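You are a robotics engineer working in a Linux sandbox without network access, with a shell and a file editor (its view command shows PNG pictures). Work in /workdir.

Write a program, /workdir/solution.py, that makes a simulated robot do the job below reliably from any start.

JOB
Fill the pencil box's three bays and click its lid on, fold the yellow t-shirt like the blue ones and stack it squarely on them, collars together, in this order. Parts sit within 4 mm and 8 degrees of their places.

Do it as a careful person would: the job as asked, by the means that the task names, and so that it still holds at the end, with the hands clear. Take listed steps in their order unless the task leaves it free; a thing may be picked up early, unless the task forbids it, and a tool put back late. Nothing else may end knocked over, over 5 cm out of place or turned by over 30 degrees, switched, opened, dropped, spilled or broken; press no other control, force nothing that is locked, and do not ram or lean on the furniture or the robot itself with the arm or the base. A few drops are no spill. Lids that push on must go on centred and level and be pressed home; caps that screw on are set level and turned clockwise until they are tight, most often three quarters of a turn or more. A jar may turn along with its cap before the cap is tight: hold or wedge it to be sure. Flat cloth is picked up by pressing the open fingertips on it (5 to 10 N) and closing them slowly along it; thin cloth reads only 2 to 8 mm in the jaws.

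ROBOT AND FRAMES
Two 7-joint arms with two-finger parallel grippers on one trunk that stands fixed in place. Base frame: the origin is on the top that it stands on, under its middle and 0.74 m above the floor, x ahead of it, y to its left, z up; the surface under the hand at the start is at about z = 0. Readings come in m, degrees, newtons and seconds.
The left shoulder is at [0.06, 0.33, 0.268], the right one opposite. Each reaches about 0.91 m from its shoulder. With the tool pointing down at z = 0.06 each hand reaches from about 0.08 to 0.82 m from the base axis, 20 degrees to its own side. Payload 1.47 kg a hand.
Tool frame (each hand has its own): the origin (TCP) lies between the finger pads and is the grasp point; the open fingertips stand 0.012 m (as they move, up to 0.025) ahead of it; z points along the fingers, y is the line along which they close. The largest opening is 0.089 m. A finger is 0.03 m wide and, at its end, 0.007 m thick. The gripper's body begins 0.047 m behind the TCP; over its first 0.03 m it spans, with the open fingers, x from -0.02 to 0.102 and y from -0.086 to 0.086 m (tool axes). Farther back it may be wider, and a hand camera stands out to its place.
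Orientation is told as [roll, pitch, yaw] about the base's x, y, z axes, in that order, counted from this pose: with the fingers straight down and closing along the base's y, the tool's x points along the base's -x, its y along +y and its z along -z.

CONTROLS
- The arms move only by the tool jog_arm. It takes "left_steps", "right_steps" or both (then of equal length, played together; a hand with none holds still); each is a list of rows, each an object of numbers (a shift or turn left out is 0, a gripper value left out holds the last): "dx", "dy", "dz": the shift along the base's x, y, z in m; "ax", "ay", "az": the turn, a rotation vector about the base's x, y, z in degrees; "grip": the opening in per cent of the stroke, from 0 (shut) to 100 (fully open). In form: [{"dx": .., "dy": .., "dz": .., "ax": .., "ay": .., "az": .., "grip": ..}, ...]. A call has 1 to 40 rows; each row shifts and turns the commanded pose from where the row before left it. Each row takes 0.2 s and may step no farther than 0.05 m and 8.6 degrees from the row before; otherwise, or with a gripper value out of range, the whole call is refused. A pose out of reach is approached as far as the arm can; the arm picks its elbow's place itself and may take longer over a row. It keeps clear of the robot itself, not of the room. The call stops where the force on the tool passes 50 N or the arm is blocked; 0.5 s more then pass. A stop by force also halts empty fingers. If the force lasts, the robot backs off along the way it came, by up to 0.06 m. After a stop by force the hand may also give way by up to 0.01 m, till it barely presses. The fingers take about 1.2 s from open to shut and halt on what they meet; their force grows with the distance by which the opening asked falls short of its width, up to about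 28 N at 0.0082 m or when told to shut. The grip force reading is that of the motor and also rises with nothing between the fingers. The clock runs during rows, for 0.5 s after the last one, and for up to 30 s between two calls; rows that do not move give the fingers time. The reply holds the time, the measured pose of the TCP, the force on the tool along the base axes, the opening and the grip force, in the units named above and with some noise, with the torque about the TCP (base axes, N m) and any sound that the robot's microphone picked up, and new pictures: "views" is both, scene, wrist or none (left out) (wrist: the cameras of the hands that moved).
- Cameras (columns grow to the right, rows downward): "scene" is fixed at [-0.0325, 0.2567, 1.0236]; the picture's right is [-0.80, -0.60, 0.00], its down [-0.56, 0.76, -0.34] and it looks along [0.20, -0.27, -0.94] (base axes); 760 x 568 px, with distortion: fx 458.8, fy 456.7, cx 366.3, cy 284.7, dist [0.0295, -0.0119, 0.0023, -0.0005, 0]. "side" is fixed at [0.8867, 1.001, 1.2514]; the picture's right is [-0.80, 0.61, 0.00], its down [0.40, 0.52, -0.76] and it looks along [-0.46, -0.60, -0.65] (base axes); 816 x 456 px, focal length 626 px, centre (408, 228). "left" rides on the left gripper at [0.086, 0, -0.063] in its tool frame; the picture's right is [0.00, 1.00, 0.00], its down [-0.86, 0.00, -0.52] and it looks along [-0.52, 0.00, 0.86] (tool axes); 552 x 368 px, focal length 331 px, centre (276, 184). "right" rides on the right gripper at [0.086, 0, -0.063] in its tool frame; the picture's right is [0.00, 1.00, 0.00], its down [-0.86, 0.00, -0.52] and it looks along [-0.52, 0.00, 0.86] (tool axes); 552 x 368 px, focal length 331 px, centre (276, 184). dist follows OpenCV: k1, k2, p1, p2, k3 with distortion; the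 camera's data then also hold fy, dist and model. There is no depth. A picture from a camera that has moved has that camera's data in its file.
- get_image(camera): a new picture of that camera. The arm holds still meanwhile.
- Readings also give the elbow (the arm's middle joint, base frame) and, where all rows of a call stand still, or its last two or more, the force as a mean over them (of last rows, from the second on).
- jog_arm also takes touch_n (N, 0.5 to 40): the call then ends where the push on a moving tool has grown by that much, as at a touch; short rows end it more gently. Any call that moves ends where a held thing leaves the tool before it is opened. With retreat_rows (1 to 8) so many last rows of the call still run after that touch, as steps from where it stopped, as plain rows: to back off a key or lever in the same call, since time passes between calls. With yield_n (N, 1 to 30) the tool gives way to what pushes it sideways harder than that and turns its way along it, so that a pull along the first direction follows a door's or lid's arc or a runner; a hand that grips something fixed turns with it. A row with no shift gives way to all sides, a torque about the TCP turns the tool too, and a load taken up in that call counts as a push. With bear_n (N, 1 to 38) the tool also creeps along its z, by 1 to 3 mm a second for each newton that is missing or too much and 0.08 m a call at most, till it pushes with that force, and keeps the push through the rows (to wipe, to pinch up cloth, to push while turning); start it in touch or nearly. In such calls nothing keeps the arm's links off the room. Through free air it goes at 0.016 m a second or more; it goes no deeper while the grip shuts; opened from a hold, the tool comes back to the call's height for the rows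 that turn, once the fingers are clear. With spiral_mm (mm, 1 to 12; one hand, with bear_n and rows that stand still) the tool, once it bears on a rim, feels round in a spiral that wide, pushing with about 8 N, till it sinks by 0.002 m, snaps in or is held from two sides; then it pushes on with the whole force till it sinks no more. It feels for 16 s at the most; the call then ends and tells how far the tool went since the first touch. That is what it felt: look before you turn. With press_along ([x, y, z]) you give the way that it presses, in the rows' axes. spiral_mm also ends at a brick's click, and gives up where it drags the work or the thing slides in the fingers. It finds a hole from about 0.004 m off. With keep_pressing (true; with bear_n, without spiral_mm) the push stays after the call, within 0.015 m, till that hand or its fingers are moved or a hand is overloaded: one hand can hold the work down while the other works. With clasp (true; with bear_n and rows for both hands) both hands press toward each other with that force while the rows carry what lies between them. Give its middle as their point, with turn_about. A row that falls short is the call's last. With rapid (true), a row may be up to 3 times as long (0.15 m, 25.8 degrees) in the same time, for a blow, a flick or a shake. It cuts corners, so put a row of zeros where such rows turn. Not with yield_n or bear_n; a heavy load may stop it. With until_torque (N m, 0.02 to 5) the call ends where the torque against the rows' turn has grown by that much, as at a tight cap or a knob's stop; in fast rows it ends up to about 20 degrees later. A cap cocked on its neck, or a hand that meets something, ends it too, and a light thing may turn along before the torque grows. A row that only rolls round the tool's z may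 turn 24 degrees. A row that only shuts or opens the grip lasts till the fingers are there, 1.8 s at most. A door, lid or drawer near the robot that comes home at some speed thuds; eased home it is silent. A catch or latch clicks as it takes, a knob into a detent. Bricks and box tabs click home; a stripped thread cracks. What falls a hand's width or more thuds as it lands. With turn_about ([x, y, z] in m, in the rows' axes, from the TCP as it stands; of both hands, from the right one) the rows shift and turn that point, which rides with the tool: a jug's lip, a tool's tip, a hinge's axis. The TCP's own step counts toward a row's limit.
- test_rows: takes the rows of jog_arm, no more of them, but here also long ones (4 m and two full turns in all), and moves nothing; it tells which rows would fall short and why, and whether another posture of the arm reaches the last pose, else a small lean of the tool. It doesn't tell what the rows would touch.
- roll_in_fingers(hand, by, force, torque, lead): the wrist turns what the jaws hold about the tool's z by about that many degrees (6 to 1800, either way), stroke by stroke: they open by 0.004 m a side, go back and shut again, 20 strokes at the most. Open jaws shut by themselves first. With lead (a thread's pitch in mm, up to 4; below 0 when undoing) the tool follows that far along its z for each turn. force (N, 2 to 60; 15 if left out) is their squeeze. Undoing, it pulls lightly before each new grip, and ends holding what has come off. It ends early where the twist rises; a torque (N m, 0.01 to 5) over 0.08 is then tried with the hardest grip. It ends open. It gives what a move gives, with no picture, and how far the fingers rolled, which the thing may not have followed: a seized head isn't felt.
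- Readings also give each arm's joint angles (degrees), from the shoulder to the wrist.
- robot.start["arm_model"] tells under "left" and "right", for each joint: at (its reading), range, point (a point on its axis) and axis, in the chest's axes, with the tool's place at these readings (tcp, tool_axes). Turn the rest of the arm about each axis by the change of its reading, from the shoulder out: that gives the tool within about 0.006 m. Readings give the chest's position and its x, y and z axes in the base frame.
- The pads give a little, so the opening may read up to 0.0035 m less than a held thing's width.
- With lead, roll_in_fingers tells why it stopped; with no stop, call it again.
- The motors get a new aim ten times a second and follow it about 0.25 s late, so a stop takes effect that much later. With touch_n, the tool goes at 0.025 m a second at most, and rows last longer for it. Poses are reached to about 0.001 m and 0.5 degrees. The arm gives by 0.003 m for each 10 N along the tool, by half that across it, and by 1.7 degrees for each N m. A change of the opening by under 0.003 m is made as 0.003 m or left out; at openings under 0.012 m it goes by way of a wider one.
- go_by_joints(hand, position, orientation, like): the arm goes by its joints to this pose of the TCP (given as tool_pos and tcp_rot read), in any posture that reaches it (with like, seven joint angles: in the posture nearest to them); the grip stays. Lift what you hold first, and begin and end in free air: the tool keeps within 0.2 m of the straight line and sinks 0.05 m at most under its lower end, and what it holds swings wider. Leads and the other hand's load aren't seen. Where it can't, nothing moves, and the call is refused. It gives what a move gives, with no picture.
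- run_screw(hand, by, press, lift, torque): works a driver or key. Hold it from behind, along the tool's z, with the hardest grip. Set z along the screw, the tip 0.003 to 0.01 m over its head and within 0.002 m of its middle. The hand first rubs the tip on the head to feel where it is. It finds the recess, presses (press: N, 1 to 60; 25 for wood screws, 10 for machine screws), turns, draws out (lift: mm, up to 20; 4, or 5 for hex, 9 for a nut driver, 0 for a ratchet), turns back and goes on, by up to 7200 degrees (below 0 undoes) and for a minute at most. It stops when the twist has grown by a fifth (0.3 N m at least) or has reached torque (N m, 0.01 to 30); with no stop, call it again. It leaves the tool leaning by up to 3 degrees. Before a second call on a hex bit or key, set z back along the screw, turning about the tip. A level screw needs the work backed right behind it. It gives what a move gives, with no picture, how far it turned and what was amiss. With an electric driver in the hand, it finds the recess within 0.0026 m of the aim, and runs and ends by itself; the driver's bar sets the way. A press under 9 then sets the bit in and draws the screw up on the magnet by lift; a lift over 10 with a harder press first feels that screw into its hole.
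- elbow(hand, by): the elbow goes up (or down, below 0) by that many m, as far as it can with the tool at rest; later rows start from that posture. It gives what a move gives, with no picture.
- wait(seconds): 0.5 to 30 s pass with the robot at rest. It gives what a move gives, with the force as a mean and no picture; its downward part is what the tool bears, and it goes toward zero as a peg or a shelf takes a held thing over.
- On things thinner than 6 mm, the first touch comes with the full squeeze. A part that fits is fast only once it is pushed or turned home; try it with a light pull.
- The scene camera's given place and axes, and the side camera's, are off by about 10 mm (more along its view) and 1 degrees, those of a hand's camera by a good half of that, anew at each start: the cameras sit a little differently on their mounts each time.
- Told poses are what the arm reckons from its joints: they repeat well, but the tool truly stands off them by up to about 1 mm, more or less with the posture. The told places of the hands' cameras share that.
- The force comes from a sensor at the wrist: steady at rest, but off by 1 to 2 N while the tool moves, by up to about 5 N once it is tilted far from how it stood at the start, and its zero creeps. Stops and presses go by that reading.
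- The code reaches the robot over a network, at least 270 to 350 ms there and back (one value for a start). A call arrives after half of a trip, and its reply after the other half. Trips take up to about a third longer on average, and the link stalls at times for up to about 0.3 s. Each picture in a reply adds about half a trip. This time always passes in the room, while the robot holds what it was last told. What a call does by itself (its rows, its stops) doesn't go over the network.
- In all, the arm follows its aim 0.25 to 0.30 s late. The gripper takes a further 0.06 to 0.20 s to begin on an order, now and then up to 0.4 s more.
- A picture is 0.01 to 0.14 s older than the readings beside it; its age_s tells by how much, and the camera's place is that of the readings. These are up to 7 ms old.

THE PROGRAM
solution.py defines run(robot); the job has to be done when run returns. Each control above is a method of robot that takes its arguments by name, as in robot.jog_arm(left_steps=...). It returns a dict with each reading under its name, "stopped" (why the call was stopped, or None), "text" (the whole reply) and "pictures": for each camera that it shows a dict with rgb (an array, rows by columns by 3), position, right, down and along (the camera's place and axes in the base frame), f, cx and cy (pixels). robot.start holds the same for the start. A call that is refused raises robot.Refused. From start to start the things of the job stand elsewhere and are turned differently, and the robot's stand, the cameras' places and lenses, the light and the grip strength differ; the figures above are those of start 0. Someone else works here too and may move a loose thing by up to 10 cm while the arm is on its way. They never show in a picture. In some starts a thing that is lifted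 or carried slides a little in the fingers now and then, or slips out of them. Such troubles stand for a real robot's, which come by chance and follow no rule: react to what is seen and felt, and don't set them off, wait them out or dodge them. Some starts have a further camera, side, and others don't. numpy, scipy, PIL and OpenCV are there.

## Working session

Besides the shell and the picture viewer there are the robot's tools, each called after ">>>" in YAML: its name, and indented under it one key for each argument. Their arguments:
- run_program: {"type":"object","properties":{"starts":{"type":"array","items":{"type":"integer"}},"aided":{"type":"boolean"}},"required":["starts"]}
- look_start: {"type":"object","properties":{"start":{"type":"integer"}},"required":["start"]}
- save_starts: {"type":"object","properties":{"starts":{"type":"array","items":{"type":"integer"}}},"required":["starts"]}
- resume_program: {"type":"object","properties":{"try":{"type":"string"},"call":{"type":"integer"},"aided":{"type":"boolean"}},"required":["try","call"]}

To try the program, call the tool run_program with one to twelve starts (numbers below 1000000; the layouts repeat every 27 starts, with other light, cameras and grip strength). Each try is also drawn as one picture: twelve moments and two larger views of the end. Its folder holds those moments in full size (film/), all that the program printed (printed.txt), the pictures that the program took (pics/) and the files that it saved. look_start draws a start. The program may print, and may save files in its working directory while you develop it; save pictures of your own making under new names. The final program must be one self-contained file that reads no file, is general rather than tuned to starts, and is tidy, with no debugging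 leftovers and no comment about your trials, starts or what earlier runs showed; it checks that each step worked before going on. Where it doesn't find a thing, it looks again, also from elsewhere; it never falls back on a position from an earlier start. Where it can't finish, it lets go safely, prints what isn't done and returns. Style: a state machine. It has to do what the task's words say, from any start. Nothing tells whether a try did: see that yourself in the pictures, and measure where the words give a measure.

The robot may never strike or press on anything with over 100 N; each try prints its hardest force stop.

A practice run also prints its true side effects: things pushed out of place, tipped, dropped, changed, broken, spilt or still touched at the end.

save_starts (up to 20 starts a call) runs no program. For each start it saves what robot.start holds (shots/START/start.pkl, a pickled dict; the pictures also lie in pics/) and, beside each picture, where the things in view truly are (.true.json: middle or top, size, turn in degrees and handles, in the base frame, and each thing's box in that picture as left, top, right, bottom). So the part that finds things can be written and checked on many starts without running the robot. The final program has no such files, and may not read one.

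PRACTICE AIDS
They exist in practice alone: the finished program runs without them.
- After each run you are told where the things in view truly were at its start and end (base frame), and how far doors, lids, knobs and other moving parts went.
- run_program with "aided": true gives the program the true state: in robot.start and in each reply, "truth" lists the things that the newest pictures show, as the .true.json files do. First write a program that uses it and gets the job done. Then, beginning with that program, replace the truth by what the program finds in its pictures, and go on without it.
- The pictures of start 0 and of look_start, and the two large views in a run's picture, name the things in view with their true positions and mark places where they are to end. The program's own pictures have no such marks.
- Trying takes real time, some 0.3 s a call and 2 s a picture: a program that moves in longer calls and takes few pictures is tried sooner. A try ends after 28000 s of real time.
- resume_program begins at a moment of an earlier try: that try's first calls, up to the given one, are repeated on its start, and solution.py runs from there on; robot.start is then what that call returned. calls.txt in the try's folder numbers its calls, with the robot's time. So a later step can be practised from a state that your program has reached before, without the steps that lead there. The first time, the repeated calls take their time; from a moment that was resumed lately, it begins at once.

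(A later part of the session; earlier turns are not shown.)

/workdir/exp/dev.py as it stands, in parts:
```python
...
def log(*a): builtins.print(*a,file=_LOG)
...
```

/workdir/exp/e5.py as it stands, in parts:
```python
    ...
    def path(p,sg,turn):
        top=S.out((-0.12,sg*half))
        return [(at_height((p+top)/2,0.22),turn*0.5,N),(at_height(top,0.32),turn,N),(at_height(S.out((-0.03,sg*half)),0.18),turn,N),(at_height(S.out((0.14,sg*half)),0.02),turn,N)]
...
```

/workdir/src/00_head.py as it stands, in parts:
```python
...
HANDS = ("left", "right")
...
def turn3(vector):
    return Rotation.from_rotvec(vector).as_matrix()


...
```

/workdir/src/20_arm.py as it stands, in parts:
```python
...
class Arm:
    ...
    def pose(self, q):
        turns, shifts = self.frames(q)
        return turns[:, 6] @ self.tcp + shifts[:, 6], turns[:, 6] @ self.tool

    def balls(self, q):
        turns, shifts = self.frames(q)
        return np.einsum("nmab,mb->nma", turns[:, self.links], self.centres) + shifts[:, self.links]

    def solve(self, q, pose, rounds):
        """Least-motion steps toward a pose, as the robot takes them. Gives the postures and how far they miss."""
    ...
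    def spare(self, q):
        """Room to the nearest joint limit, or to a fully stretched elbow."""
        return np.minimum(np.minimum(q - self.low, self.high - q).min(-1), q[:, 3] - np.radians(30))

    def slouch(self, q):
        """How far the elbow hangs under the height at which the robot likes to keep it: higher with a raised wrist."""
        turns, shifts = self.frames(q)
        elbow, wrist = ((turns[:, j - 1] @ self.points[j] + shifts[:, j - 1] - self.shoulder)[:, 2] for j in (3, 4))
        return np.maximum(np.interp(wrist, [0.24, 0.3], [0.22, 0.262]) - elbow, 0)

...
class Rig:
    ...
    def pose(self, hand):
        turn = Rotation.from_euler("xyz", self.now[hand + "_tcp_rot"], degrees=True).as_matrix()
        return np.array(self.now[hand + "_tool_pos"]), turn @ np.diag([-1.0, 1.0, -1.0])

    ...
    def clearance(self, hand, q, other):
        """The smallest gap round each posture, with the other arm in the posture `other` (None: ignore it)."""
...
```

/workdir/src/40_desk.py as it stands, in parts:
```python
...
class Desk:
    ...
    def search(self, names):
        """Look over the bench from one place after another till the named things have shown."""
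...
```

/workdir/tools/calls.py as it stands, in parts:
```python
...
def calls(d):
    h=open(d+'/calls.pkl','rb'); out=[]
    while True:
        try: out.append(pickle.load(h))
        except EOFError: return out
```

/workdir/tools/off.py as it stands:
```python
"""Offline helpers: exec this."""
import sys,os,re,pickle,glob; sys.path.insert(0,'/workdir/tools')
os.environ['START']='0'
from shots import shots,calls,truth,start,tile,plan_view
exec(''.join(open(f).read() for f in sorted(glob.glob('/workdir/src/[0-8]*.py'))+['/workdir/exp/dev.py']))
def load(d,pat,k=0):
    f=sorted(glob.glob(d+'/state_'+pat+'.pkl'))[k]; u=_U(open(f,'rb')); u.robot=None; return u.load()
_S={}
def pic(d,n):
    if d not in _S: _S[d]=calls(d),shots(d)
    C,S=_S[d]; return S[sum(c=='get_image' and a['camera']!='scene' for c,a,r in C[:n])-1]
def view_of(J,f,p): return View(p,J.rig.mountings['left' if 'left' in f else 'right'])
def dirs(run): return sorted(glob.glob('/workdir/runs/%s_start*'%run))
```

```bash
cd /workdir && cat > tools/jq.py <<'EOF'
"""jq.py run start first last : joints and clearance for calls"""
exec(open('/workdir/tools/off.py').read())
d='/workdir/runs/%s_start%s'%tuple(sys.argv[1:3]); C=calls(d); a0,a1=map(int,sys.argv[3:5]); n=0
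fs=[f for f in sorted(glob.glob(d+'/state_*')) if int(os.path.basename(f)[6:9])<=a0]; rig=load(d,os.path.basename(fs[-1])[6:-4]).rig
for l in open(d+'/log.txt'):
    m=re.match(r'  #(\d+) \w+ real',l); k=re.match(r'  #(\d+)',l)
    if k: num=int(k.group(1))
    elif not n: num=0
    if m: n+=1
    if not a0<=num<=a1: continue
    if not m: print(l.strip()[:160]); continue
    c,a,r=C[n-1]
    for h in HANDS:
        if a.get('hand')==h or h+'_steps' in a:
            q=np.radians(r[h+'_joint angles'])[None]; arm=rig.arms[h]; b=arm.balls(q)[0]; mv=arm.links>0
            w=np.array([(b[mv,:2]@nn-o-arm.radii[mv]) for nn,o in rig.walls])
            print(num,c[:3],h[0],len(a.get(h+'_steps',[])),np.degrees(q[0]).round().astype(int).tolist(),'like',np.round(a.get('like',[])).astype(int).tolist(),r[h+'_tool_pos'],'clr %.3f wall %.3f'%(rig.clearance(h,q,None)[0],w.min()),np.unravel_index(w.argmin(),w.shape),'sl %.2f'%arm.slouch(q)[0],(r.get('stopped') or '')[:70])
EOF
python3 tools/jq.py 032 1101 41 62; n=$(grep -B1 "SETBACK fold_sides go_by" runs/032_start1087/log.txt | head -1 | sed 's/ *#\([0-9]*\).*/\1/'); python3 tools/jq.py 032 1087 $((n-10)) $((n+22))
```

```text
BENCH [0.393 0.361] 134.8
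STATE fill 1 call 41 real 109 t 72.8
42 go_ r 0 [145, 28, -129, 158, 19, 74, 144] like [152, 24, -136, 158, 15, 73, 148] [0.229, -0.2829, 0.0987] clr 0.048 wall 0.077 (0, 17) sl 0.00 
43 jog r 1 [145, 28, -128, 158, 19, 74, 144] like [] [0.2295, -0.283, 0.0989] clr 0.048 wall 0.078 (0, 17) sl 0.00 
UPRIGHT eraser True
45 go_ r 0 [133, 25, -66, 125, -5, 48, 102] like [134, 26, -67, 126, -4, 48, 101] [0.2933, 0.0696, 0.1181] clr 0.075 wall 0.128 (1, 2) sl 0.00 
46 jog r 1 [133, 25, -66, 126, -5, 48, 102] like [] [0.2935, 0.0694, 0.1181] clr 0.077 wall 0.128 (1, 2) sl 0.00 
48 go_ l 0 [-32, -8, 48, 103, 6, 83, -145] like [-36, -9, 51, 103, 7, 83, -146] [0.4832, 0.1766, 0.3499] clr 0.211 wall 0.264 (0, 24) sl 0.00 
49 go_ r 0 [105, 10, -46, 119, -5, 67, 76] like [109, 11, -50, 119, -4, 67, 75] [0.3003, 0.0226, 0.1565] clr 0.137 wall 0.137 (1, 2) sl 0.00 
50 go_ r 0 [36, -36, -37, 163, -12, 73, 27] like [38, -37, -40, 163, -13, 74, 29] [0.2203, -0.3065, 0.1125] clr 0.022 wall 0.022 (1, 7) sl 0.00 
51 jog r 1 [36, -36, -37, 163, -12, 73, 27] like [] [0.2203, -0.3064, 0.1123] clr 0.022 wall 0.022 (1, 7) sl 0.00 
53 jog r 1 [36, -35, -37, 163, -12, 73, 27] like [] [0.221, -0.3065, 0.1124] clr 0.025 wall 0.025 (1, 7) sl 0.00 
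54 jog r 2 [33, -36, -38, 175, -15, 62, 28] like [] [0.1738, -0.2969, 0.0564] clr 0.020 wall 0.020 (1, 7) sl 0.00 
55 jog r 1 [33, -36, -38, 175, -15, 62, 28] like [] [0.1746, -0.2964, 0.0563] clr 0.021 wall 0.021 (1, 7) sl 0.00 
56 jog r 1 [33, -35, -38, 175, -15, 62, 28] like [] [0.1751, -0.297, 0.0554] clr 0.022 wall 0.023 (1, 7) sl 0.00 
57 jog r 7 [35, -29, -40, 176, -14, 55, 26] like [] [0.175, -0.2969, 0.0371] clr 0.022 wall 0.047 (1, 7) sl 0.00 
58 jog r 3 [35, -30, -39, 176, -14, 55, 26] like [] [0.175, -0.2968, 0.0371] clr 0.022 wall 0.046 (1, 7) sl 0.00 
SETBACK fill the eraser is not properly in the fingers
59 jog r 1 [35, -30, -39, 176, -14, 55, 26] like [] [0.175, -0.2968, 0.0371] clr 0.022 wall 0.046 (1, 7) sl 0.00 
60 jog r 4 [28, -39, -31, 175, -12, 66, 27] like [] [0.1745, -0.2991, 0.0707] clr 0.014 wall 0.014 (1, 7) sl 0.00 stopped in row 4 (right hand): the arm was blocked (forearm on somethi
STATE overview 3 call 60 real 150 t 106.0
61 go_ l 0 [-15, 12, 70, 83, 11, 108, -122] like [-16, 12, 71, 83, 11, 108, -121] [0.2827, -0.027, 0.4079] clr 0.211 wall 0.211 (0, 17) sl 0.00 
62 jog l 1 [-15, 12, 70, 83, 11, 108, -122] like [] [0.2832, -0.0268, 0.408] clr 0.211 wall 0.211 (0, 17) sl 0.00 
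SIDE [0.021 0.13 ]
SIDE [0.316 0.214]
PLANS [('l', 0.3, 0, [0, 9, 22, 36, 33, 33]), ('r', 6.6, 0, [0, 9, 9, 0, 18, 18])]
237 go_ r 0 [18, -13, 118, 114, 9, 59, 112] like [14, -12, 121, 114, 7, 59, 113] [-0.3061, 0.0077, 0.2004] clr 0.075 wall 0.077 (1, 9) sl 0.00 
#238 go_by_joints was refused: it found no way there; nothing moved
239 go_ r 0 [-8, -37, 118, 94, 31, 66, 114] like [-9, -36, 120, 94, 29, 66, 115] [-0.255, 0.1612, 0.1902] clr 0.060 wall 0.062 (1, 9) sl 0.00 
#240 go_by_joints was refused: it found no way there; nothing moved
241 go_ r 0 [-22, -48, 120, 84, 40, 70, 115] like [-22, -48, 120, 84, 40, 69, 115] [-0.2146, 0.2275, 0.1522] clr 0.046 wall 0.100 (1, 9) sl 0.04 
#242 go_by_joints was refused: it found no way there; nothing moved
243 go_ r 0 [-29, -53, 123, 79, 44, 71, 116] like [-29, -53, 122, 79, 44, 71, 116] [-0.1883, 0.2562, 0.1253] clr 0.035 wall 0.121 (1, 3) sl 0.07 
#244 go_by_joints was refused: it found no way there; nothing moved
245 go_ l 0 [49, -25, 134, 117, 24, 48, -41] like [48, -24, 135, 117, 23, 47, -40] [-0.4464, 0.3883, 0.0935] clr 0.126 wall 0.238 (2, 21) sl 0.00 
#246 go_by_joints was refused: it found no way there; nothing moved
SETBACK fold_sides go_by_joints was refused: it found no way there; nothing moved
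247 jog l 1 [50, -23, 133, 117, 22, 50, -39] like [] [-0.4458, 0.3888, 0.1108] clr 0.142 wall 0.238 (2, 21) sl 0.00 
STATE fold_sides 2 call 247 real 1953 t 463.5
248 go_ r 0 [0, 30, 166, 124, -7, 85, 146] like [-3, 29, 167, 124, -6, 85, 145] [-0.2496, -0.2173, 0.3502] clr 0.024 wall 0.024 (1, 19) sl 0.00 
249 go_ l 0 [30, 33, 142, 103, -17, 77, -7] like [30, 33, 143, 103, -16, 77, -8] [-0.335, 0.1617, 0.5025] clr 0.062 wall 0.254 (1, 21) sl 0.00 
250 jog l 1 [30, 34, 143, 103, -17, 77, -7] like [] [-0.3352, 0.162, 0.502] clr 0.063 wall 0.254 (1, 21) sl 0.00 
SIDE [0.021 0.132]
SIDE [0.315 0.217]
PLANS [('l', 0.3, 0, [0, 9, 22, 36, 32, 32]), ('r', 7.5, -32, [0, 9, 18, 47, 18, 18])]
252 go_ r 0 [-17, -44, 118, 100, 25, 58, -33] like [-17, -44, 118, 99, 25, 58, -34] [-0.119, 0.216, 0.1322] clr 0.025 wall 0.087 (1, 9) sl 0.03 
#253 go_by_joints was refused: it found no way there; nothing moved
254 go_ r 0 [-26, -52, 119, 87, 38, 65, -33] like [-26, -51, 120, 87, 37, 65, -32] [-0.1362, 0.2526, 0.1192] clr 0.029 wall 0.116 (1, 9) sl 0.06 
#255 go_by_joints was refused: it found no way there; nothing moved
#256 go_by_joints was refused: it found no way there; nothing moved
257 jog r 2 [-29, -59, 116, 80, 48, 72, -34] like [] [-0.1484, 0.2683, 0.1081] clr 0.041 wall 0.121 (1, 3) sl 0.09 
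258 jog r 2 [-33, -64, 114, 73, 58, 77, -34] like [] [-0.1578, 0.2824, 0.0938] clr 0.041 wall 0.120 (1, 3) sl 0.11 
259 go_ l 0 [49, -25, 135, 117, 24, 48, -41] like [49, -24, 135, 117, 23, 47, -40] [-0.4466, 0.3883, 0.0938] clr 0.126 wall 0.238 (2, 21) sl 0.00 
260 jog l 1 [49, -24, 135, 117, 24, 48, -41] like [] [-0.4463, 0.3885, 0.0941] clr 0.126 wall 0.238 (2, 21) sl 0.00 
260 jog r 1 [-33, -64, 114, 73, 58, 77, -34] like [] [-0.1583, 0.2826, 0.0941] clr 0.041 wall 0.120 (1, 3) sl 0.11 
261 jog l 4 [45, -33, 141, 118, 32, 40, -46] like [] [-0.4465, 0.389, 0.0278] clr 0.060 wall 0.237 (2, 21) sl 0.00 
261 jog r 4 [-34, -69, 118, 75, 61, 71, -35] like [] [-0.1589, 0.2828, 0.0278] clr 0.056 wall 0.120 (1, 3) sl 0.14 
262 jog l 3 [45, -33, 141, 118, 32, 40, -46] like [] [-0.4483, 0.3881, 0.0276] clr 0.059 wall 0.237 (2, 21) sl 0.00 
262 jog r 3 [-33, -69, 118, 75, 62, 71, -35] like [] [-0.16, 0.2832, 0.0273] clr 0.056 wall 0.120 (1, 3) sl 0.14 
263 jog l 13 [7, -53, 152, 76, 43, 90, -62] like [] [-0.488, 0.3209, 0.0482] clr 0.048 wall 0.123 (1, 17) sl 0.08 stopped in row 11 (right hand): the arm was blocked (upper arm on some
263 jog r 13 [17, -44, 111, 130, 128, 27, -86] like [] [-0.2515, 0.1241, 0.0926] clr -0.022 wall -0.022 (1, 9) sl 0.02 stopped in row 11 (right hand): the arm was blocked (upper arm on some
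264 jog l 10 [46, -32, 139, 118, 32, 42, -46] like [] [-0.4465, 0.3891, 0.0364] clr 0.068 wall 0.237 (2, 21) sl 0.00 
264 jog r 10 [-35, -66, 121, 75, 57, 70, -34] like [] [-0.1581, 0.2832, 0.036] clr 0.046 wall 0.120 (1, 3) sl 0.13 
265 jog l 1 [46, -32, 139, 118, 32, 42, -46] like [] [-0.4467, 0.389, 0.0364] clr 0.069 wall 0.236 (2, 21) sl 0.00 
265 jog r 1 [-34, -66, 121, 75, 57, 70, -34] like [] [-0.1592, 0.2823, 0.0363] clr 0.047 wall 0.120 (1, 3) sl 0.13 
266 jog l 2 [50, -26, 134, 117, 26, 47, -42] like [] [-0.4464, 0.3888, 0.0862] clr 0.118 wall 0.237 (2, 21) sl 0.00 
266 jog r 2 [-33, -64, 115, 74, 58, 76, -34] like [] [-0.1588, 0.2827, 0.0863] clr 0.042 wall 0.120 (1, 3) sl 0.11 
SETBACK fold_sides stopped in row 11 (right hand): the arm was blocked (upper arm on something outside); the commanded pose is now the measured one
267 jog l 2 [52, -24, 132, 116, 23, 50, -40] like [] [-0.4468, 0.3892, 0.1096] clr 0.142 wall 0.237 (2, 21) sl 0.00 
268 jog r 2 [-33, -63, 114, 73, 56, 78, -33] like [] [-0.1589, 0.2822, 0.1099] clr 0.036 wall 0.120 (1, 3) sl 0.10 
STATE fold_sides 3 call 268 real 2278 t 508.4
```

```bash
cd /workdir && cat > /tmp/a5.py <<'EOF'
exec(open('/workdir/tools/off.py').read())
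D=[]
for run in ('023','024','032'):
  for d in dirs(run):
    C=calls(d); rig=load(d,'*_fill').rig; last={}
    for i,(c,a,r) in enumerate(C):
        for h in HANDS:
            if c=='jog_arm' and h+'_steps' in a and h in last and not a.get('bear_n') and not a.get('touch_n'):
                s=np.array([[w.get(k,0) for k in ('dx','dy','dz','ax','ay','az')] for w in a[h+'_steps']])
                m=re.search(r'stopped in row (\d+)',r['stopped'] or '')
                if m: s=s[:int(m.group(1))-1]
                if len(s) and np.abs(s[:,:3]).sum()>0.03: D.append((d[-13:],i,h,last[h],s,np.radians(r[h+'_joint angles']),rig.walls))
            if h+'_joint angles' in r: last[h]=np.radians(r[h+'_joint angles'])
pickle.dump(D,open('/tmp/D.pkl','wb'))
out=[]
for d,i,h,q0,s,q1,walls in D:
    arm=rig.arms[h]; q=q0[None]; p,A=arm.pose(q); Q=[q0]
    for w in s:
        p=p+w[:3]; A=turn3(np.radians(w[3:]))@A; q,_=arm.solve(q,(p,A),4); Q.append(q[0])
    q,_=arm.solve(q,arm.pose(q1[None]),4); Q=np.array(Q)
    e=arm.balls(q1[None])[0,12]-arm.balls(q)[0,12]; mv=arm.links>0
    wg=lambda q:min((arm.balls(q)[:,mv,:2]@n-o-arm.radii[mv]).min() for n,o in walls)
    out.append((np.linalg.norm(e),e[2],arm.slouch(Q).max(),arm.spare(Q).min(),np.abs(Q[:,5]).min(),wg(Q),wg(q1[None]),len(s),d,i,h,np.degrees(q0).round().astype(int).tolist(),np.degrees(q[0]).round().astype(int).tolist(),np.degrees(q1).round().astype(int).tolist()))
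a=np.array([o[:8] for o in out]); print(len(a))
for lo,hi in ((-1,0),(0,0.03),(0.03,0.08),(0.08,1)):
    k=(a[:,2]>lo)&(a[:,2]<=hi); print(lo,hi,k.sum(),np.percentile(a[k,0],[50,90,99,100]))
print('wall planned',np.percentile(a[:,5],[0,0.5,1,2,5,10]),'actual',np.percentile(a[:,6],[0,0.1,0.5,1,2,5,10]))
for o in sorted(out,reverse=True)[:25]: print(np.array(o[:8]),*o[8:])
EOF
python3 /tmp/a5.py
```

```text
2725
-1 0 1688 [0.001 0.004 0.022 0.216]
0 0.03 270 [0.003 0.021 0.084 0.086]
0.03 0.08 340 [0.001 0.007 0.095 0.103]
0.08 1 427 [0.001 0.009 0.032 0.08 ]
wall planned [-0.021  0.012  0.016  0.02   0.031  0.042] actual [-0.02   0.012  0.017  0.023  0.03   0.041  0.055]
[0.216 0.004 0.    0.824 0.636 0.254 0.254 5.   ] ns/023_start9 232 left [72, -2, 95, 131, 3, 48, -17] [44, -28, 125, 134, 40, 36, -43] [113, 26, 53, 134, -37, 35, 12]
[ 0.112 -0.084  0.     0.207  0.906  0.261  0.413 12.   ] 032_start1087 209 left [58, 10, 142, 96, -6, 91, -17] [32, 39, 107, 169, -40, 52, -35] [39, 60, 97, 166, -58, 68, -22]
[ 0.103  0.054  0.049  0.166  1.074  0.217  0.442 14.   ] 032_start1097 282 left [-25, -24, 21, 108, 9, 95, 21] [1, -45, 72, 170, 49, 62, 53] [18, -28, 50, 172, 29, 50, 68]
[ 0.103  0.053  0.049  0.167  1.074  0.224  0.445 14.   ] 032_start1092 196 left [-26, -23, 22, 107, 8, 95, 21] [1, -44, 72, 169, 49, 61, 53] [17, -28, 51, 172, 30, 49, 68]
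[ 0.103  0.054  0.045  0.185  1.071  0.225  0.441 14.   ] 032_start1093 236 left [-27, -22, 24, 106, 9, 95, 21] [-1, -44, 74, 168, 49, 61, 52] [14, -28, 54, 171, 30, 49, 67]
[ 0.102  0.053  0.046  0.178  1.07   0.222  0.437 14.   ] s/023_start17 261 left [-26, -23, 23, 107, 9, 95, 21] [0, -44, 73, 169, 49, 61, 52] [16, -28, 52, 171, 30, 50, 67]
[ 0.086 -0.062  0.     0.222  0.907  0.152  0.419 14.   ] 032_start1080 377 left [57, 7, 139, 92, -5, 93, -18] [32, 40, 107, 168, -41, 52, -34] [38, 55, 98, 166, -55, 64, -24]
[ 0.086 -0.062  0.002  0.22   0.921  0.25   0.421 14.   ] s/023_start10 231 left [58, 8, 139, 93, -5, 93, -19] [32, 41, 106, 169, -42, 53, -34] [38, 56, 98, 167, -56, 65, -24]
[ 0.084 -0.063  0.005  0.223  0.938  0.151  0.413 14.   ] s/024_start62 228 left [60, 7, 137, 92, -5, 94, -19] [33, 42, 105, 169, -43, 54, -33] [38, 57, 98, 167, -56, 65, -23]
[ 0.084  0.04   0.04   0.157  1.02   0.319  0.441 14.   ] 032_start1106 195 left [-21, -22, 18, 106, 7, 95, 22] [4, -40, 69, 170, 46, 58, 56] [19, -28, 48, 172, 28, 49, 69]
[ 0.084 -0.062  0.008  0.212  0.943  0.253  0.413 14.   ] 032_start1098 206 left [60, 8, 138, 93, -5, 93, -18] [33, 42, 106, 169, -44, 54, -32] [38, 57, 98, 167, -56, 66, -23]
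[ 0.084 -0.061  0.     0.221  0.917  0.253  0.415 14.   ] 032_start1102 228 left [58, 7, 138, 92, -5, 94, -18] [33, 40, 106, 168, -42, 53, -34] [38, 55, 98, 166, -55, 64, -24]
[ 0.083 -0.061  0.002  0.221  0.924  0.25   0.415 14.   ] s/024_start18 253 left [59, 7, 138, 92, -5, 94, -18] [33, 41, 105, 168, -42, 53, -33] [38, 56, 98, 166, -55, 65, -24]
[0.082 0.052 0.019 0.344 0.86  0.274 0.262 4.   ] s/023_start17 220 left [-118, 45, 97, 161, 126, -49, -88] [-128, 51, 114, 158, 137, -62, -93] [-138, 35, 117, 155, 149, -53, -111]
[ 0.082 -0.061  0.005  0.216  0.943  0.253  0.418 14.   ] ns/023_start2 237 left [59, 7, 138, 92, -5, 94, -18] [32, 42, 106, 169, -43, 54, -33] [37, 57, 98, 167, -56, 66, -23]
[ 0.082 -0.061  0.005  0.213  0.927  0.152  0.417 14.   ] s/024_start65 235 left [59, 8, 138, 93, -6, 93, -17] [32, 42, 106, 169, -43, 53, -33] [37, 56, 98, 167, -56, 65, -24]
[ 0.082 -0.06   0.003  0.216  0.927  0.151  0.419 14.   ] s/023_start14 233 left [58, 7, 139, 92, -5, 93, -18] [32, 41, 106, 169, -42, 53, -34] [37, 56, 98, 167, -55, 64, -24]
[0.08  0.072 0.139 0.292 1.332 0.238 0.287 3.   ] s/023_start17 205 left [-96, 70, 108, 152, 123, -76, -62] [-116, 77, 105, 164, 117, -78, -72] [-120, 61, 106, 162, 124, -66, -82]
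[ 0.079 -0.058  0.003  0.216  0.928  0.251  0.411 14.   ] s/023_start15 241 left [59, 8, 138, 93, -5, 94, -18] [32, 41, 106, 169, -43, 53, -33] [37, 56, 98, 167, -55, 64, -24]
[ 0.078 -0.057  0.003  0.214  0.921  0.248  0.42  13.   ] ns/023_start4 268 left [59, 4, 139, 87, -3, 96, -19] [32, 41, 106, 169, -42, 53, -34] [37, 55, 99, 167, -54, 64, -24]
[ 0.075 -0.055  0.005  0.223  0.937  0.257  0.412 13.   ] 032_start1103 225 left [60, 4, 137, 86, -3, 97, -20] [33, 42, 105, 168, -43, 54, -33] [38, 55, 98, 166, -55, 64, -24]
[0.064 0.035 0.028 0.234 0.903 0.255 0.283 3.   ] s/023_start17 163 left [-110, -52, 71, 152, -125, -65, 162] [-119, -43, 64, 165, -128, -51, 141] [-110, -31, 59, 162, -139, -43, 155]
[0.064 0.059 0.146 0.066 1.089 0.166 0.16  8.   ] 032_start1092 58 left [43, 66, -96, 154, -135, -62, 78] [22, 75, -89, 141, -122, -91, 121] [21, 62, -84, 140, -128, -81, 130]
[ 0.06  -0.033  0.     0.105  0.256  0.234  0.26  14.   ] ns/023_start3 325 left [49, -23, 136, 133, 30, 34, 100] [163, -29, 77, 151, 10, 65, 163] [159, -40, 82, 150, 21, 68, 153]
[ 0.057 -0.044  0.049  0.212  1.016  0.419  0.42   6.   ] ns/023_start8 237 left [35, 48, 102, 168, -49, 58, -29] [28, 60, 122, 164, -36, 77, -28] [34, 69, 117, 162, -42, 84, -21]
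```

```bash
cd /workdir && cat src/30_room.py | sed -n 1,40p; for s in 1087 1101; do grep BENCH runs/032_start$s/log.txt | head -8 | tr '\n' ' '; echo; done; ls runs/032_start1101/film
```

```text
# ---------------------------------------------------------------- the room

# The top of the bench, anticlockwise, in a frame at its front left corner. Walls run along its back and both ends.
BENCH = np.array([(0, 0), (1.2, 0), (1.2, 0.8), (-0.165, 0.8), (-0.165, 0.15), (0, 0.15)])


def walls_round(bench):
    along, back = heading(bench.angle), heading(bench.angle + np.pi / 2)
    return [(normal, normal @ bench.out(point)) for normal, point in ((along, BENCH[3]), (-back, BENCH[3]), (-along, (1.33, 0)))]


def heap_capsule(middle):
    return at_height(middle, 0.0), at_height(middle, 0.03), 0.085


def find_heap(view, otherwise):
    """The middle of the yellow shirt in a picture of the whole bench."""
    patches = view.blobs("shirt", 0.03, step=0.004)
    return patches[0].mean(0) if patches and len(patches[0]) > 250 else otherwise


def outline_points(corners, spacing):
    """Points along a closed anticlockwise outline, and the outward normal at each."""
    points, normals = [], []
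    for a, b in zip(corners, np.roll(corners, -1, 0)):
        count = max(int(np.linalg.norm(b - a) / spacing), 1)
        points.append(a + np.outer((np.arange(count) + 0.5) / count, b - a))
        normals.append(np.tile(turn2(-np.pi / 2) @ unit(b - a), (count, 1)))
    return np.concatenate(points), np.concatenate(normals)


def find_board(view, near=None):
    """The board of the school things, headed toward the robot: the wooden square that the lid lies by."""
    if near is None:
        lids = [points for points in view.blobs("teal", 0.02, step=0.004) if 150 < len(points) < 1200]
        if not lids:
            return None
        near = lids[0].mean(0)
BENCH [0.388 0.357] 135.8 BENCH [0.397 0.363] 134.8 BENCH [0.393 0.367] 134.8 BENCH [0.393 0.368] 135.2 
BENCH [0.36  0.378] 135.2 BENCH [0.392 0.362] 135.2 BENCH [0.393 0.361] 134.8 BENCH [0.396 0.363] 135.8 BENCH [0.392 0.366] 135.2 BENCH [0.4   0.363] 135.8 BENCH [0.396 0.363] 135.8 BENCH [0.396 0.362] 135.2 
00_0s.png
01_27s.png
02_54s.png
03_77s.png
04_102s.png
05_194s.png
06_274s.png
07_376s.png
08_476s.png
09_615s.png
10_826s.png
11_984s.png
```

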